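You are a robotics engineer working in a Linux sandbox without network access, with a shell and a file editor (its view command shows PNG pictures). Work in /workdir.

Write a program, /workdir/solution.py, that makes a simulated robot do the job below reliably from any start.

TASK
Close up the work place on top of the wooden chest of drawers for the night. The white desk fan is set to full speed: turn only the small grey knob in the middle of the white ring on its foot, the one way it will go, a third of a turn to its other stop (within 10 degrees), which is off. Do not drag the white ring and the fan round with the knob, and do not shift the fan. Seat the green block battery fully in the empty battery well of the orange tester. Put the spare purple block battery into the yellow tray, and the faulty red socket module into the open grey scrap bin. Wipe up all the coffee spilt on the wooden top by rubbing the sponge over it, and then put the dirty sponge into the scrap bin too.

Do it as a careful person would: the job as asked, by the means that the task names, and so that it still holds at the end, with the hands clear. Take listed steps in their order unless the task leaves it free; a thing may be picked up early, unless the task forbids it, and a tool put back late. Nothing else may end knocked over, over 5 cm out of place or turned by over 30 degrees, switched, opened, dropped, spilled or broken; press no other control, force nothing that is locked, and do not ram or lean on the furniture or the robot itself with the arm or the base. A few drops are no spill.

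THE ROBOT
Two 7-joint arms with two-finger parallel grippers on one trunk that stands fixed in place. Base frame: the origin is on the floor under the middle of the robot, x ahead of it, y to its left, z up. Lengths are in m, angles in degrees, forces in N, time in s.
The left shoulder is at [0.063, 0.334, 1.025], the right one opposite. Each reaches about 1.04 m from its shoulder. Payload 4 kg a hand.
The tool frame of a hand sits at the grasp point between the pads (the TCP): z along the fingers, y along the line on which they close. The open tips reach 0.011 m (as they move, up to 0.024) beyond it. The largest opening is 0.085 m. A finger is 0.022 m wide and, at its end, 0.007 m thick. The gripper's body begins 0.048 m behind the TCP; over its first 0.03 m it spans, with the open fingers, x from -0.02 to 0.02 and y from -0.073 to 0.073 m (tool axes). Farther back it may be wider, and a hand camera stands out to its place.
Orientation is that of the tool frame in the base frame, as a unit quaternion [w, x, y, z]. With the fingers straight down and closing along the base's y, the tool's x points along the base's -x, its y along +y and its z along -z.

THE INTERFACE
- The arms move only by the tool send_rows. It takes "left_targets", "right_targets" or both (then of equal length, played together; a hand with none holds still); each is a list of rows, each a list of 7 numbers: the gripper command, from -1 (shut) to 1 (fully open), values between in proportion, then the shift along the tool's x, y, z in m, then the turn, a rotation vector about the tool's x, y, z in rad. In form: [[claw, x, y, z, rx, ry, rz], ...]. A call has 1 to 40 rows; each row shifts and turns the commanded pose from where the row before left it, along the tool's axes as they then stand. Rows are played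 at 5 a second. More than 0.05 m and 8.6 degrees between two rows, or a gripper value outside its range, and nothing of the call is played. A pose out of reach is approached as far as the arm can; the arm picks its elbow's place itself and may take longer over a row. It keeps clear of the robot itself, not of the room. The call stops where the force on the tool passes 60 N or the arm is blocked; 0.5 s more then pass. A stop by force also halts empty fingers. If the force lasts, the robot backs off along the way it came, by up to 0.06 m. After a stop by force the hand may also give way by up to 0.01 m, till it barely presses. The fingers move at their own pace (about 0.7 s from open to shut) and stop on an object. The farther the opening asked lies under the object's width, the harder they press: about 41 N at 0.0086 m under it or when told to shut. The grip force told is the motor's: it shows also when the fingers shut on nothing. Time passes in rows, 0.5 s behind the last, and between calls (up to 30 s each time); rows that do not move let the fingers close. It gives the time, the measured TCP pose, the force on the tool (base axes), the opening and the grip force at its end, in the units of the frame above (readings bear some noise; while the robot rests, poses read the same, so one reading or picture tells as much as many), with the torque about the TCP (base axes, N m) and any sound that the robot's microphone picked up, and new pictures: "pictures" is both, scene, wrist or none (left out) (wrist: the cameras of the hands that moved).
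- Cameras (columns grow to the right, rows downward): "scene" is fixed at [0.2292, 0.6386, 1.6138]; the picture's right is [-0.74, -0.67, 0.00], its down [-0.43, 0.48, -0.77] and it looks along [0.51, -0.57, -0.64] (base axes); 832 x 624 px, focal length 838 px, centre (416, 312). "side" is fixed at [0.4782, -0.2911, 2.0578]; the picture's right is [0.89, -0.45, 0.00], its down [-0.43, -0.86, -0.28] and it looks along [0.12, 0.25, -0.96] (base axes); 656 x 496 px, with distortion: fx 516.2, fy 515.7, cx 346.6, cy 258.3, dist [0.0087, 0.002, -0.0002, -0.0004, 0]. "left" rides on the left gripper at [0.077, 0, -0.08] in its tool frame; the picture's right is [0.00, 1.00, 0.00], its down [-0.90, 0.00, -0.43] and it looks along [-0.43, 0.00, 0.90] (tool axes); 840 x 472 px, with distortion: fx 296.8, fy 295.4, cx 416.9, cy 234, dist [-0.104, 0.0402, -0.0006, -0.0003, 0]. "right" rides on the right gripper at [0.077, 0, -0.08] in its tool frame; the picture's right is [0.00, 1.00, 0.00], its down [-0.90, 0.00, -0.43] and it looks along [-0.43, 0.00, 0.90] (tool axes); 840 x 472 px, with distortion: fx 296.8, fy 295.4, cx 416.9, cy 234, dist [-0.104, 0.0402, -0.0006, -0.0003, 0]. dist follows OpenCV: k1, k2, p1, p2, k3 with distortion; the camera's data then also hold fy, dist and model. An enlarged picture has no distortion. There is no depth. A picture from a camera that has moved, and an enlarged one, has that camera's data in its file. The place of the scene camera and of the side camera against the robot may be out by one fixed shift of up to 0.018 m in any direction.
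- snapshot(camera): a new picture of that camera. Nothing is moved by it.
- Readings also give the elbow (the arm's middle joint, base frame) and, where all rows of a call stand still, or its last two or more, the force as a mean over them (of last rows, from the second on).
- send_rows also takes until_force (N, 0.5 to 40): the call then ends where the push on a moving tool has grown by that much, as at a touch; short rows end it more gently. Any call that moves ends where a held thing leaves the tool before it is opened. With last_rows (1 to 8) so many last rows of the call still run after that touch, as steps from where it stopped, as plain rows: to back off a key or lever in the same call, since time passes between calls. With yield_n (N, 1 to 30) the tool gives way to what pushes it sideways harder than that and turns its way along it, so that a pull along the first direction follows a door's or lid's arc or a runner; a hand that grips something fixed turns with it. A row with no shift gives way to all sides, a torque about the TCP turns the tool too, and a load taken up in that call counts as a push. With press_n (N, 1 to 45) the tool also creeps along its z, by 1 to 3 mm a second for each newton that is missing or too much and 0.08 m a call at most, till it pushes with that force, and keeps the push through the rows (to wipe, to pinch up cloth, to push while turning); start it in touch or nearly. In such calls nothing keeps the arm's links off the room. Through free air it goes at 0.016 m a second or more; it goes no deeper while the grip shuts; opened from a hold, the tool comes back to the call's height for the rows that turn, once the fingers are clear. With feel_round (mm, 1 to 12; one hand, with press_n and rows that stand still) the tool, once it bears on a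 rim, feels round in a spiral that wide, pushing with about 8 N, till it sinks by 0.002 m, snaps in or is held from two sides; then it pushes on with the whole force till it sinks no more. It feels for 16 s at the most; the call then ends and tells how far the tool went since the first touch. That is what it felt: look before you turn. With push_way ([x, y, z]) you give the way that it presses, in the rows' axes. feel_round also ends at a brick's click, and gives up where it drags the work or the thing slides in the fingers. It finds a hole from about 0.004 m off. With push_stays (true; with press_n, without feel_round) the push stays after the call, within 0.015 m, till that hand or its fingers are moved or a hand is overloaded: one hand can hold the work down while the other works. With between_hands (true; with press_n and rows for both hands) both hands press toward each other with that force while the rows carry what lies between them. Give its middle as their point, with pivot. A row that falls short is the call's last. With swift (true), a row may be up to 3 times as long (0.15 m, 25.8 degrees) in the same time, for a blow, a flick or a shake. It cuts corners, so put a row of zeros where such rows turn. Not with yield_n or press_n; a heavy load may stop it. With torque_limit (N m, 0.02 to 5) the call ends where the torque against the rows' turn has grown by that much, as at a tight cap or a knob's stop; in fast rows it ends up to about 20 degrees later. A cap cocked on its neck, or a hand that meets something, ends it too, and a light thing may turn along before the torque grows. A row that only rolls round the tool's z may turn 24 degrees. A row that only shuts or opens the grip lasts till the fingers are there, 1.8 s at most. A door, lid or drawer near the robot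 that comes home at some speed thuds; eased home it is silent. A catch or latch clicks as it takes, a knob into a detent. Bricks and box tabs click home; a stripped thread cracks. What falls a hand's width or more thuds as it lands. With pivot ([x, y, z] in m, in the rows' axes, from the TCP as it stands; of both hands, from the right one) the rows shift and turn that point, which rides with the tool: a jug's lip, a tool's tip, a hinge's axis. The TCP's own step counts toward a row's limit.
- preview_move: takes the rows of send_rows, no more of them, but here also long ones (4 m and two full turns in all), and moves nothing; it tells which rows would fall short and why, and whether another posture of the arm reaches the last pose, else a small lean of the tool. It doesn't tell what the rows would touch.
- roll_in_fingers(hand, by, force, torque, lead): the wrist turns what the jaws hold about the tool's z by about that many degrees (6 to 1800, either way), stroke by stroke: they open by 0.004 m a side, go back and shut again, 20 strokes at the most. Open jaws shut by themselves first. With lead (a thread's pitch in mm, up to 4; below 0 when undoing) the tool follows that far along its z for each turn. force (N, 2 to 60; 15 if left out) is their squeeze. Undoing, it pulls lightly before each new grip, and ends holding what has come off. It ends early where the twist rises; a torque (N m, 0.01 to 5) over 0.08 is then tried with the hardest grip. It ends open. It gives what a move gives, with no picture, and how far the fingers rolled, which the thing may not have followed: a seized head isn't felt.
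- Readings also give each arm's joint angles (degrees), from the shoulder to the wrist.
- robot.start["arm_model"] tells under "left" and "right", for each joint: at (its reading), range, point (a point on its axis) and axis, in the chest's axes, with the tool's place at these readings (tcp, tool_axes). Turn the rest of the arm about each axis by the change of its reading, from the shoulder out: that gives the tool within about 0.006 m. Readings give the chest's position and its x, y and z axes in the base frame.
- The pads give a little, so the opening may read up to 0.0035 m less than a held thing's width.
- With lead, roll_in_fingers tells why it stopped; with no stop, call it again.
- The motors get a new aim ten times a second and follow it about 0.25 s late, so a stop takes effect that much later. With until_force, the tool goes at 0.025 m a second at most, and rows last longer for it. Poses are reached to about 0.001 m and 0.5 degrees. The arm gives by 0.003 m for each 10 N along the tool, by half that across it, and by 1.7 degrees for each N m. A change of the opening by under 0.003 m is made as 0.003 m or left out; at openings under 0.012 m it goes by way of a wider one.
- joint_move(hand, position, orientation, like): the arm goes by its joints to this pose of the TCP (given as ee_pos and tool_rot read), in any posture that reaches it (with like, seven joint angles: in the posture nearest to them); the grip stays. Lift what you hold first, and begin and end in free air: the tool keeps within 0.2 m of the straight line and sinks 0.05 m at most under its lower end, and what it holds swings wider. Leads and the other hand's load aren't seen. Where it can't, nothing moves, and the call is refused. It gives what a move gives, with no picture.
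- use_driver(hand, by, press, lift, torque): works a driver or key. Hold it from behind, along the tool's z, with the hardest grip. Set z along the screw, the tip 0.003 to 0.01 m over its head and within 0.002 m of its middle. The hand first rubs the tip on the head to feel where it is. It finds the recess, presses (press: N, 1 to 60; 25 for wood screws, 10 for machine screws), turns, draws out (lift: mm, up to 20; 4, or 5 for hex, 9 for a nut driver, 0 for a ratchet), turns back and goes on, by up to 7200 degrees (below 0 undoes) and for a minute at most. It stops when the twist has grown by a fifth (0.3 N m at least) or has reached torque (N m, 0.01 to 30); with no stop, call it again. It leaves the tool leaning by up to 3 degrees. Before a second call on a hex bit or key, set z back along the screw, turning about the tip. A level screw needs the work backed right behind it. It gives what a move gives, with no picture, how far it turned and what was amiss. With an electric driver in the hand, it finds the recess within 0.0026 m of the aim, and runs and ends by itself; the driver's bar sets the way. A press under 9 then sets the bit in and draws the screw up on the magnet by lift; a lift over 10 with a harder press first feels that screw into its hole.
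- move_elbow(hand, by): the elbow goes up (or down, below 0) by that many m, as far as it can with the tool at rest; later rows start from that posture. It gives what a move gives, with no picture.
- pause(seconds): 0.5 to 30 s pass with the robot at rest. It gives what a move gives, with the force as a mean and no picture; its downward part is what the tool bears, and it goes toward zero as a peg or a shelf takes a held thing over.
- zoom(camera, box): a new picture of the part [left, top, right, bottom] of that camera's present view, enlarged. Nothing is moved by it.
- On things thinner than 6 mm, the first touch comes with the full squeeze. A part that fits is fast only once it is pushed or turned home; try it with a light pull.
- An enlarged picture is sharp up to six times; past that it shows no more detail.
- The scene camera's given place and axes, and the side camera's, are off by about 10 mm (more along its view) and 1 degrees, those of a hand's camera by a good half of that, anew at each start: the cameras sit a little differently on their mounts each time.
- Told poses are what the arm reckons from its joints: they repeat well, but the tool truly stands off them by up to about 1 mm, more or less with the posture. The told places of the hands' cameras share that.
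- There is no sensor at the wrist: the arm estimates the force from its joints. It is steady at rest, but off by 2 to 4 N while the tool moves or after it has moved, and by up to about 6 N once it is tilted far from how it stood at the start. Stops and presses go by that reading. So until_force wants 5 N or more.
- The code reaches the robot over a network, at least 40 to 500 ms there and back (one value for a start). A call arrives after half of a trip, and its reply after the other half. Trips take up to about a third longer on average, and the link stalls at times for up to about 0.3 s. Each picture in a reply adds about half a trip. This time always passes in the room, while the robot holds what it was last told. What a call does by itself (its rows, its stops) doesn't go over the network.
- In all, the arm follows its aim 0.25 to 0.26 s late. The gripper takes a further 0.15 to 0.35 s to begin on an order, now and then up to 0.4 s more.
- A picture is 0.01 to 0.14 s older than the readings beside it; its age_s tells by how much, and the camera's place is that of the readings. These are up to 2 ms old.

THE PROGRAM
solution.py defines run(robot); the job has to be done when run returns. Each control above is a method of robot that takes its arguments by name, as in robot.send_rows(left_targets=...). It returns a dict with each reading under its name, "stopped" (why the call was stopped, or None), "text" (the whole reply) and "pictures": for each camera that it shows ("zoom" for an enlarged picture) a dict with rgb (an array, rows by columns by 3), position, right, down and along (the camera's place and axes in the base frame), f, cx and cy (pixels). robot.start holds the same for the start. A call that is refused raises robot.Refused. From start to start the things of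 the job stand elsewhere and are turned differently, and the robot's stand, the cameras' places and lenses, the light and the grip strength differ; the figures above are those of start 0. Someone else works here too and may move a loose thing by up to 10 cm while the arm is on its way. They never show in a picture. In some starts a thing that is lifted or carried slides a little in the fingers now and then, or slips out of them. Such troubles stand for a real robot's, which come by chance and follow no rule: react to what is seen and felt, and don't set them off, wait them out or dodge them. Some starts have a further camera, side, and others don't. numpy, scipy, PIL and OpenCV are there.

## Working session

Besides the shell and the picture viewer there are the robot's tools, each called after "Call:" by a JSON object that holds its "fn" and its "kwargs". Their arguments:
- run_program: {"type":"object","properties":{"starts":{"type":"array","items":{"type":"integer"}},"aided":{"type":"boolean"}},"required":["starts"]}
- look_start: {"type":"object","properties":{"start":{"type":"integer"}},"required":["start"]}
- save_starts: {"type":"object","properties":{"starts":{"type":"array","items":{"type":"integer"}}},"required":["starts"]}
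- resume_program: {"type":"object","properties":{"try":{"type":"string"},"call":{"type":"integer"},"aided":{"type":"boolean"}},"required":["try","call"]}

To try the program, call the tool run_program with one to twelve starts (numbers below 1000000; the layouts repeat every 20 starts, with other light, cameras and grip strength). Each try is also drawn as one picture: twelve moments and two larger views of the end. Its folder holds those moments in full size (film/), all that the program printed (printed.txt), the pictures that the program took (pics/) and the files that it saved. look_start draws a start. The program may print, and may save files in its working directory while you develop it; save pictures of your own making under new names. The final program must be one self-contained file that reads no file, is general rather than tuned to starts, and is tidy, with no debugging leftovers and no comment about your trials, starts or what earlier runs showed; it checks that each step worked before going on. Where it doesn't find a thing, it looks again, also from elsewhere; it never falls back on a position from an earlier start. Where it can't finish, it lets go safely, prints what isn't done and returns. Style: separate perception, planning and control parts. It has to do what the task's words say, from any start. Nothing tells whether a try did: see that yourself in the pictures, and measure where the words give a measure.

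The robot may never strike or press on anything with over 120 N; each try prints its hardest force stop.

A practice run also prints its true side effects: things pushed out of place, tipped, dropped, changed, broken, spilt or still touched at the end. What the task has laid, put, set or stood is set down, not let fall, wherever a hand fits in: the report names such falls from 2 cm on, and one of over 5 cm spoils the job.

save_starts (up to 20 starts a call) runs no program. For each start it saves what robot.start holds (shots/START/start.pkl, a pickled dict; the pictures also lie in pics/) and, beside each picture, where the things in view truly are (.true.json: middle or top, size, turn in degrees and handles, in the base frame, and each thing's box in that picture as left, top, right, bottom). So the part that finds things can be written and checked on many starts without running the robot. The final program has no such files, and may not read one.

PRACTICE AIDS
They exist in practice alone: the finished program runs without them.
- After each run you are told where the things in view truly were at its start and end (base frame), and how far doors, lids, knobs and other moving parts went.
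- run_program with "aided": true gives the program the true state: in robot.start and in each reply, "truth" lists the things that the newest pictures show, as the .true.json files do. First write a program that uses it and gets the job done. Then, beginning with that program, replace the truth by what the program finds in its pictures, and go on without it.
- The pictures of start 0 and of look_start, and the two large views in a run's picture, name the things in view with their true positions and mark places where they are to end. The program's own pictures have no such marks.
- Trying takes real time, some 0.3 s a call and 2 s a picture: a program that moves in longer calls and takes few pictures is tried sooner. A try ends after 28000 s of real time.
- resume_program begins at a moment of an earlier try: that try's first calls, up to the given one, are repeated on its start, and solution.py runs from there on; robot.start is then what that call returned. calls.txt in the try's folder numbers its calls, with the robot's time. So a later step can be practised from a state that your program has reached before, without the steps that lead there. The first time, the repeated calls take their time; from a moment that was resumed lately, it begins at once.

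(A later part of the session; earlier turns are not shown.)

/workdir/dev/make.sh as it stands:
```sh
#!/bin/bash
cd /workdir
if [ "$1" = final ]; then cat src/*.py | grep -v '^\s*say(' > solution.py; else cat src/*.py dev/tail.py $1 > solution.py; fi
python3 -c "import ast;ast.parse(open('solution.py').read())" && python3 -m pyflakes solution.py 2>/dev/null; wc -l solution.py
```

View /workdir/view/m.png

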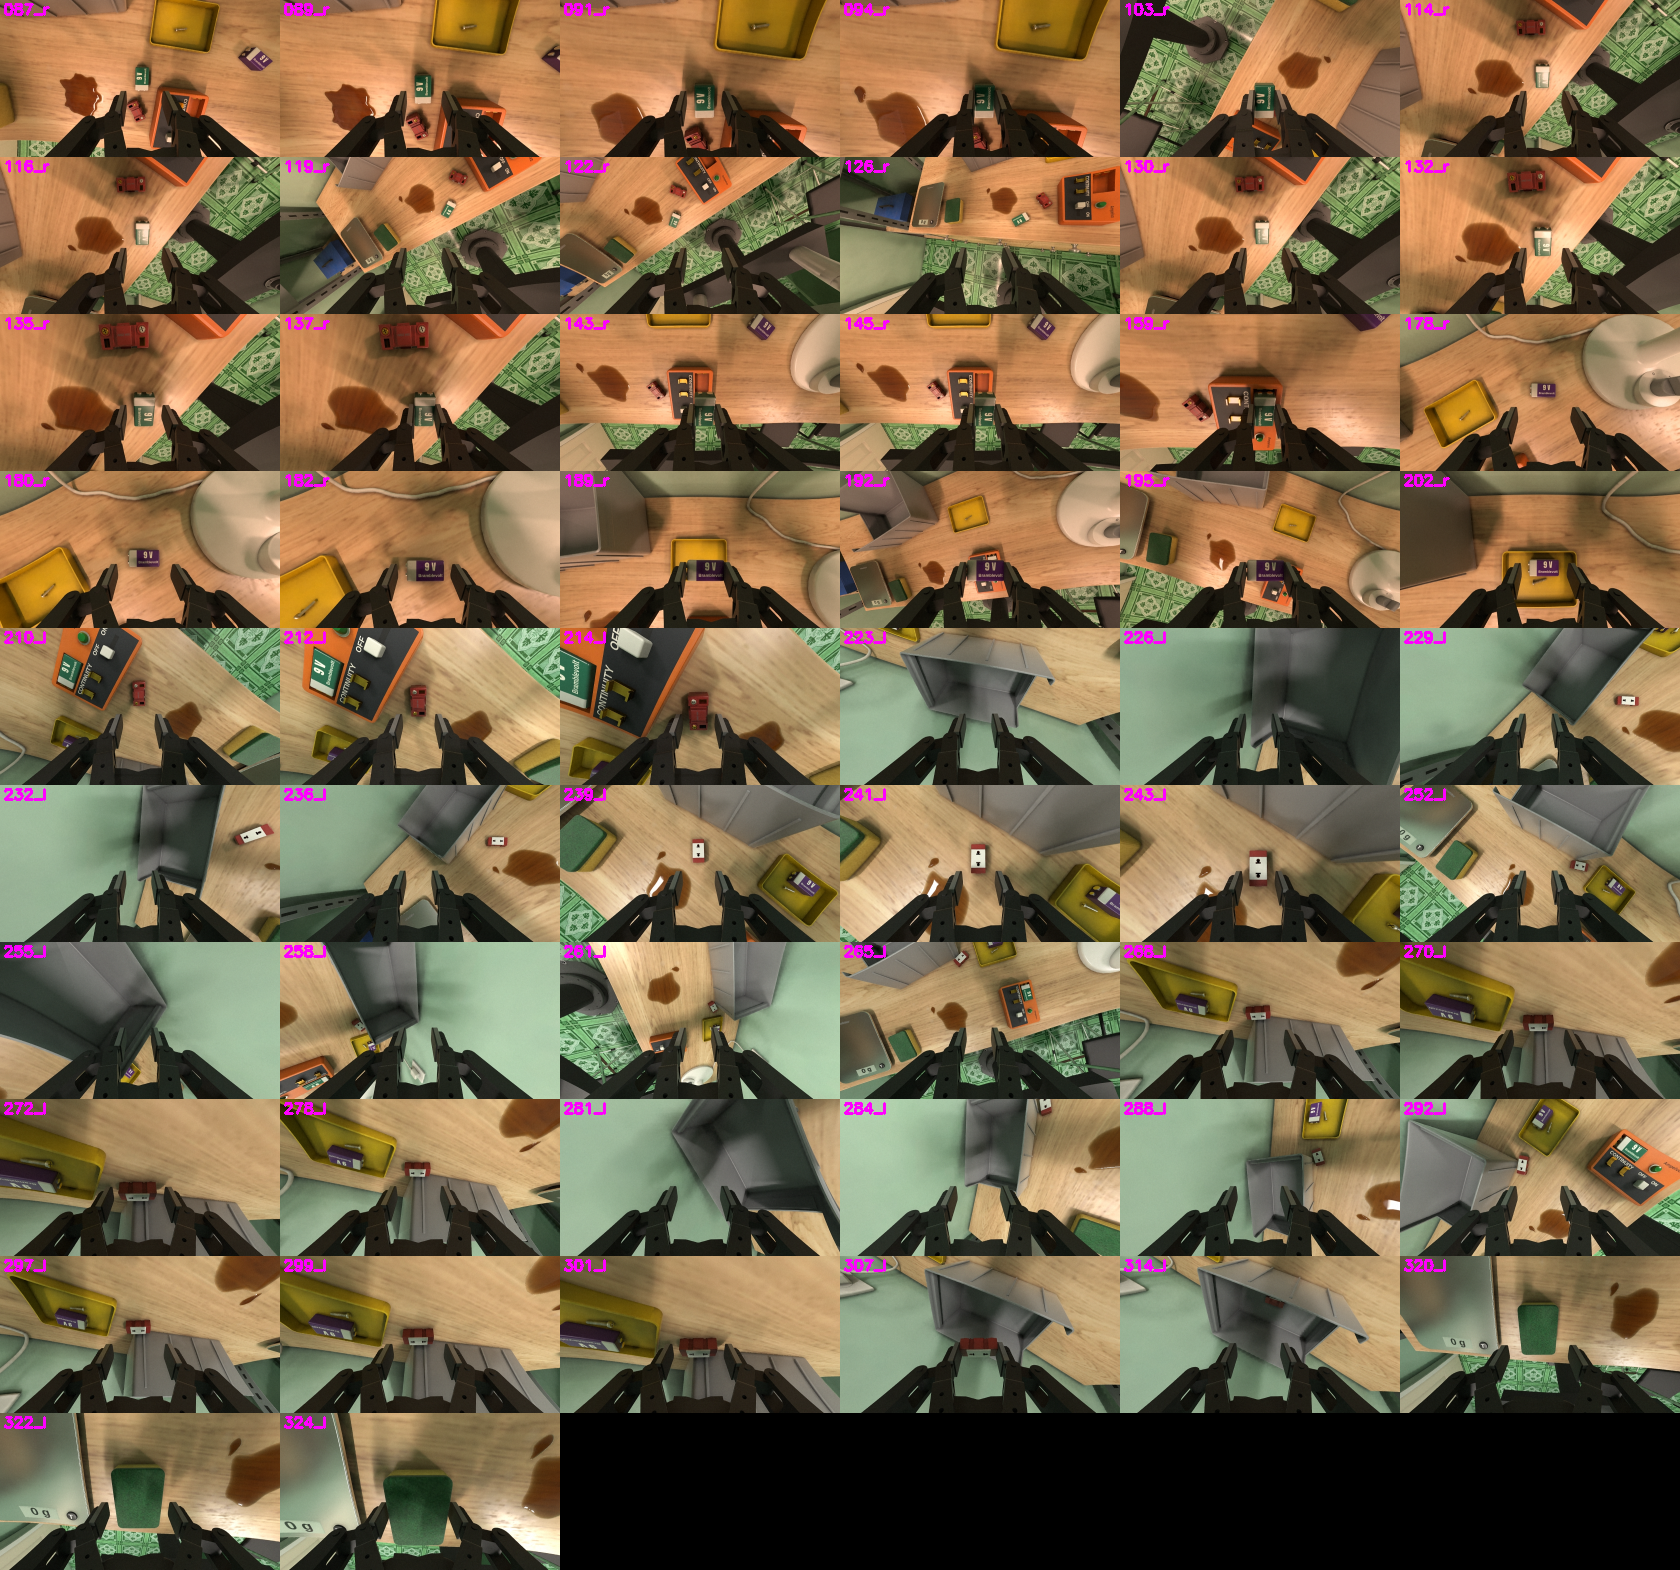

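```bash
cd /workdir; dev/make.sh; cat src/d_control.py | sed -n '1,400p' | grep -n "def \|Slipped" | head -60
```

```text
2690 solution.py
16:    def __init__(self, robot, side, readings):
24:    def pose(self):
28:    def opening(self):
32:    def gripping(self):
36:    def tangled(self):
41:    def spheres(self):
47:    def rows(self, poses):
54:    def followable(self, poses):
64:    def send(self, poses, **options):
71:    def play(self, poses, **options):
79:                raise Slipped(f'the {kind.name} slipped out of the fingers')
84:    def move(self, end, step=0.02):
89:    def feel(self, end, force=GUARD):
93:    def drag(self, shift):
99:    def travel(self, end, scene):
101:        def go(goal):
112:    def unfold(self, end):
120:    def follow(self, waypoints):
128:    def sweep(self, poses):
140:    def raise_elbow(self, slack):
148:    def settle(self, target, tolerance=0.0012):
158:    def withdraw(self, table):
166:    def set_opening(self, width):
170:    def close_on(self, kind, grasp):
178:    def let_go(self, room):
184:    def hidden(self):
189:    def view_of(self, picture, gains=None):
192:    def look(self, gains=None):
195:    def zoom(self, view, points):
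```

Call:
{"fn": "run_program", "kwargs": {"starts": [327], "aided": true}}

```text
start 327: the program ran to its end; ended at 430 s after 317 calls; force stops 0; side effects: none; picture: runs/051_start327/film.png
truly, at the start (base frame, m): desk fan speed dial middle [0.697, -0.413, 0.887], turned to 120.0 degrees (shut 0.0, open 120.0); block battery middle [0.727, -0.006, 0.848], turned 6.0 degrees; battery well top [0.681, -0.115, 0.86], turned 180.0 degrees; block battery middle [0.799, -0.232, 0.848], turned -121.0 degrees; parts tray middle [0.84, -0.07, 0.848], turned -90.0 degrees; socket module middle [0.658, -0.004, 0.849], turned 32.0 degrees; scrap bin middle [0.903, 0.165, 0.902], turned -170.0 degrees; sponge middle [0.629, 0.306, 0.856]; tester switch middle [0.624, -0.074, 0.881], slid to 0.0 (shut 0.0, open 0.016)
truly, at the end (base frame, m): desk fan speed dial middle [0.697, -0.413, 0.887], turned to 0.0 degrees (shut 0.0, open 120.0); block battery middle [0.677, -0.116, 0.868], turned 179.0 degrees; battery well top [0.678, -0.116, 0.86], turned 179.0 degrees; block battery middle [0.858, -0.076, 0.85], turned -90.0 degrees; parts tray middle [0.84, -0.07, 0.848], turned -90.0 degrees; socket module middle [0.92, 0.152, 0.853], turned 41.0 degrees; scrap bin middle [0.903, 0.165, 0.902], turned -170.0 degrees; sponge middle [0.927, 0.135, 0.877]; desk fan vanes middle [0.724, -0.421, 1.105], turned to 457116.0 degrees (shut 0.0, open 180.0); kitchen scale tare button middle [0.584, 0.415, 0.859], slid to -0.0 (shut 0.0, open 0.002); desk fan middle [0.764, -0.432, 1.039], turned -105.0 degrees; kitchen scale middle [0.67, 0.47, 0.849], turned -90.0 degrees; tester switch middle [0.621, -0.074, 0.881], slid to 0.0 (shut 0.0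, open 0.016); continuity tester middle [0.647, -0.09, 0.861], turned 179.0 degrees
truly, parts that move: desk fan speed dial turns from 0 (shut) to 120 (open) degrees: 120 at the start, -0 to 120 on the way, 0 at the end; tester switch slides from 0 (shut) to 16 (open) mm: 0 at the start, 0 to 0 on the way, 0 at the end; desk fan vanes turns from 0 (shut) to 180 (open) degrees: 109282 at the start, 109282 to 457116 on the way, 457116 at the end; kitchen scale tare button slides from 0 (shut) to 2 (open) mm: -0 at the start, -0 to -0 on the way, -0 at the end; top left drawer unit drawer slides from 0 (shut) to 353 (open) mm: 0 at the start, 0 to 0 on the way, 0 at the end; brass terminal screw turns from 0 (shut) to 720 (open) degrees: 0 at the start, 0 to 0 on the way, 0 at the end; silver terminal screw turns from 0 (shut) to 720 (open) degrees: 0 at the start, 0 to 0 on the way, 0 at the end; top right drawer unit drawer slides from 0 (shut) to 353 (open) mm: 0 at the start, 0 to 0 on the way, 0 at the end
```

```bash
cd /workdir; cp dev/final_049.py solution.py; sed -n '/===== put the red/,/===== wipe/p' runs/051_start327/log.txt | sed 's/array(//g' | grep -v relocate | cut -c1-210 | head -70; sed -n '60,182p' src/d_control.py
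```

```text
[230|179] ===== put the red module into the scrap bin
[230|179] plan red module IntoBin left w22 p0 sk0 L30 c40 f26 at [0.913 0.165 0.9  ]
[238|181]    . send r 19 [ 0.4906 -0.4006  1.1115] [ 6 17 23 75 -6 89 16] [0.6, -1.3, -1.9] 0.0591 0.0 
[239|182]    . send r 1 [ 0.4911 -0.3993  1.1098] [ 6 17 23 75 -6 89 15] [0.2, -1.3, -0.8] 0.0591 0.0 
[240|183]    . send r 1 [ 0.4899 -0.4005  1.11  ] [ 6 17 23 75 -6 89 16] [1.3, -1.8, -1.2] 0.0591 0.0 
[246|185]    . send l 25 [0.6687 0.002  0.9379] [ 25  66 -28  18  26  98 116] [-0.5, 0.9, 1.3] 0.0422 0.1 
[246|186] seen red module ('err', [ 0.3, -0.2,  0.6]), 0.1, 'tilt', 0)
[247|187]    . send l 3 [0.669  0.0029 0.8979] [ 23  66 -28  26  26  91 113] [0.3, 1.1, 2.5] 0.0422 0.1 
[247|188] seen red module ('err', [-0.3, -0.5,  0.6]), -0.1, 'tilt', 0)
[250|189]    . send l 8 [0.669  0.0018 0.8676] [ 22  66 -28  31  26  86 112] [-2.2, 1.0, 3.1] 0.0422 0.1 
[250|190] seen red module ('err', [ 0.2, -0.4,  0.6]), 0.0, 'tilt', 0)
[252|191]    . send l 1 [0.6689 0.0016 0.8681] [ 22  66 -28  31  26  86 112] [-1.7, 1.0, 2.1] 0.0221 42.2 
[253|192]    . send l 3 [0.6686 0.0016 0.8808] [ 22  66 -28  29  26  88 112] [-0.5, 1.0, -1.0] 0.0221 42.0 
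[254|193]    . send l 4 [0.6687 0.0022 0.9103] [ 23  65 -28  24  25  93 114] [0.0, 0.4, 1.7] 0.0221 42.2 
[258|195]    . send l 14 [0.8703 0.1723 1.0431] [  6  62 -30  14  25  75 142] [-0.6, -0.3, -2.1] 0.0221 42.6 
[259|196]    . send l 1 [0.8704 0.1736 1.045 ] [  6  62 -30  13  25  76 143] [-1.7, -1.0, -1.6] 0.0221 41.4 
[260|197]    . send l 1 [0.8693 0.1731 1.0435] [  6  62 -30  15  25  75 142] [-2.0, 0.0, 0.1] 0.0221 42.0 
[260|198] seen scrap bin ('err', [ 0.1, -1.4,  0.6]), 0.5, 'tilt', 0)
[261|200]    . send l 2 [0.8795 0.1696 1.0254] [  7  65 -30  11  25  75 143] [-1.7, 0.9, -0.4] 0.0221 42.0 
[262|201]    . send l 1 [0.8793 0.1707 1.0276] [  7  65 -30  11  25  76 143] [-1.7, -0.4, -1.6] 0.0221 42.3 
[263|202]    . send l 1 [0.8804 0.17   1.0257] [  7  65 -30  10  25  76 144] [-1.1, 2.2, -0.8] 0.0221 42.2 
[270|203]    . send l 33 [0.9131 0.1642 0.9007] [  6  74 -29  15  25  63 143] [-1.6, 0.2, 0.2] 0.0221 42.1 
[270|204] release True ([ 0. , -0.5,  1.1]), [-0.1, -0. , -0.1])) fall 26 {'centre': [0.912, 0.156, 0.88], 'yaw': 29.0, 'tilt': 30, 'foot_top_z': [0.859, 0.9]}
[271|205]    . send l 1 [0.9129 0.1639 0.9   ] [  6  74 -29  15  25  63 143] [-1.5, -0.4, -0.5] 0.0333 0.0 
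[274|206]    . send l 9 [0.8789 0.1694 1.0278] [  7  65 -28  11  24  76 143] [-1.0, 0.6, -1.5] 0.0333 0.1 
[274|207] after {'centre': [0.92, 0.152, 0.853], 'yaw': 41.0, 'tilt': 0, 'foot_top_z': [0.844, 0.863]}
[274|208]    in bin red module 1.59
[274|208] ===== wipe up the coffee
        say('PREVIEW', len(poses), text)
        slightly = short and float(short[1]) < 0.006 and float(short[2]) < 3.0
        return int(row[1]) - (not slightly)

    def send(self, poses, **options):
        """Moves through tool poses in one call; tells whether the arm was stopped."""
        reply = self.robot.send_rows(**self.rows(poses), **options)
        self.readings.update(reply)
        self.aim = self.pose if reply['stopped'] else poses[-1]
        return bool(reply['stopped'])

    def play(self, poses, **options):
        """Moves through tool poses, minding the load; tells whether the arm was stopped."""
        for first in range(0, len(poses), MOST_ROWS):
            stopped = self.send(poses[first:first + MOST_ROWS], **options)
            if stopped and self.load:
                self.send([self.aim])
            if self.load and not self.gripping:
                kind, self.load = self.load, None
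                raise Slipped(f'the {kind.name} slipped out of the fingers')
            if stopped:
                return True
        return False

    def move(self, end, step=0.02):
        """A straight move where nothing should be in the way."""
        if self.play(interpolate(self.side, self.aim, end, step)):
            raise Trouble('the hand was stopped on its way')

    def feel(self, end, force=GUARD):
        """A slow straight move that ends at a touch; tells whether there was one."""
        return self.play(interpolate(self.side, self.aim, end, 0.004, 2.0), until_force=force)

    def drag(self, shift):
        """A slow level move that keeps a light downward push."""
        self.play(interpolate(self.side, self.aim, shifted(self.aim, shift), 0.005),
                  press_n=DRAG_PUSH, push_way=(-self.aim[2, :3]).tolist())
        self.aim = self.pose

    def travel(self, end, scene):
        """A move through the air round whatever is in the way."""
        def go(goal):
            self.follow(route(self.side, self.aim, goal, self.spheres(), scene.solids([self.load]), beyond)[1:])

        beyond = scene.table.low[0] + 0.04 if self.load else -np.inf
        if self.tangled:
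            say('TANGLED')
            refuge = shifted(PARK[self.side], (-0.06, 0.0, 0.02))
            go(frame(refuge[:3, 3], self.aim[:3, :3]))
            self.unfold(refuge)
        go(end)

    def unfold(self, end):
        """A move by the joints, away from the top, that ends in the usual posture."""
        turn = np.roll(Rotation.from_matrix(end[:3, :3]).as_quat(), 1)
        self.readings.update(self.robot.joint_move(hand=self.side, position=end[:3, 3].tolist(),
                                                   orientation=turn.tolist(),
                                                   like=joint_angles(self.side, end).tolist()))
        self.aim = self.pose

    def follow(self, waypoints):
        """A move through the air in straight pieces."""
        poses = [self.aim]
        for waypoint in waypoints:
            if differ(poses[-1], waypoint, 0.0005, 0.3):
                poses += [*chain(self.side, [poses[-1], waypoint], 0.03 if self.load else 0.04, 7.0), waypoint]
        self.sweep(poses[1:] or poses)

    def sweep(self, poses):
        """Moves through poses in the air, but only as far at a time as the arm can follow."""
        end = poses[-1]
        while len(poses):
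            count = self.followable(poses[:MOST_ROWS])
            if self.play(poses[:count]):
                raise Trouble('the hand was stopped on its way')
            if not self.raise_elbow(0.08 if count else 0.02) and not count:
                raise Trouble('the arm cannot follow its way')
            poses = poses[count:]
        self.settle(end)

    def raise_elbow(self, slack):
        """Brings the elbow back up if it has drifted; tells whether it rose."""
        before = np.array(self.readings[self.side + '_elbow'])
        if length(SHOULDER[self.side] + elbow_offset(self.side, self.pose) - before) > slack:
            self.readings.update(self.robot.move_elbow(hand=self.side, by=0.4))
            self.aim = self.pose
        return length(self.readings[self.side + '_elbow'] - before) > 0.01

    def settle(self, target, tolerance=0.0012):
        """Corrects what the tool is off its target."""
        for _ in range(3):
            if not differ(self.pose, target, tolerance, 0.7):
                return
            self.aim = self.pose
            self.move(target)
        if differ(self.pose, target, 0.004, 2.0):
            raise Trouble('the hand does not reach its place')

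    def withdraw(self, table):
        """Draws the hand back along its fingers till it is clear of the small things on the top."""
        low = table.height + 0.085 - self.aim[2, 3]
        if low > 0:
            self.move(within_reach(self.side, backed(self.aim, min(low / max(-self.aim[2, 2], 0.1), 0.08))))

    # ---- Gripping ----

    def set_opening(self, width):
        self.asked = min(width, FULL_OPENING)
        self.play([self.aim])

    def close_on(self, kind, grasp):
        """Closes the fingers; tells whether they hold something as wide as the thing."""
        expected = grip_opening(kind, grasp.width)
        self.set_opening(expected if kind is SPONGE else expected - SQUEEZE)
        if self.gripping and -0.006 < self.opening - expected < 0.004:
            self.load, self.grasp = kind, grasp
        return self.load is not None

    def let_go(self, room):
        self.load = None
        self.set_opening(self.grasp.width + room)

    # ---- Looking ----
```

```bash
cd /workdir; cat > dev/strips.py <<'EOF'
import sys,glob,cv2,numpy as np
out=sys.argv[1]; ims=[]
for tag in sys.argv[2:]:
    d=glob.glob(f'/workdir/runs/0[45][90]_start{tag}')[-1]
    ps=[p for p in sorted(glob.glob(d+'/pics/*.png')) if p.endswith(('left.png','right.png')) and '000_' not in p][10:]
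    for k,p in enumerate(ps):
        n=p.split('/')[-1]; im=cv2.resize(cv2.imread(p)[:420,140:700],(152,114),interpolation=cv2.INTER_AREA)
        cv2.putText(im,(tag+' ' if k==0 else '')+n[:5],(2,11),0,0.4,(255,0,255),1); ims.append(im)
    while len(ims)%12: ims.append(ims[0]*0)
cv2.imwrite(out,np.vstack([np.hstack(ims[i:i+12]) for i in range(0,len(ims),12)]))
EOF
python3 dev/strips.py view/s1.png 321 332 333; python3 dev/strips.py view/s2.png 323 326 336; python3 dev/strips.py view/s3.png 325 330 334; python3 dev/strips.py view/s4.png 335 322 339 338
```

```text
(no output)
```

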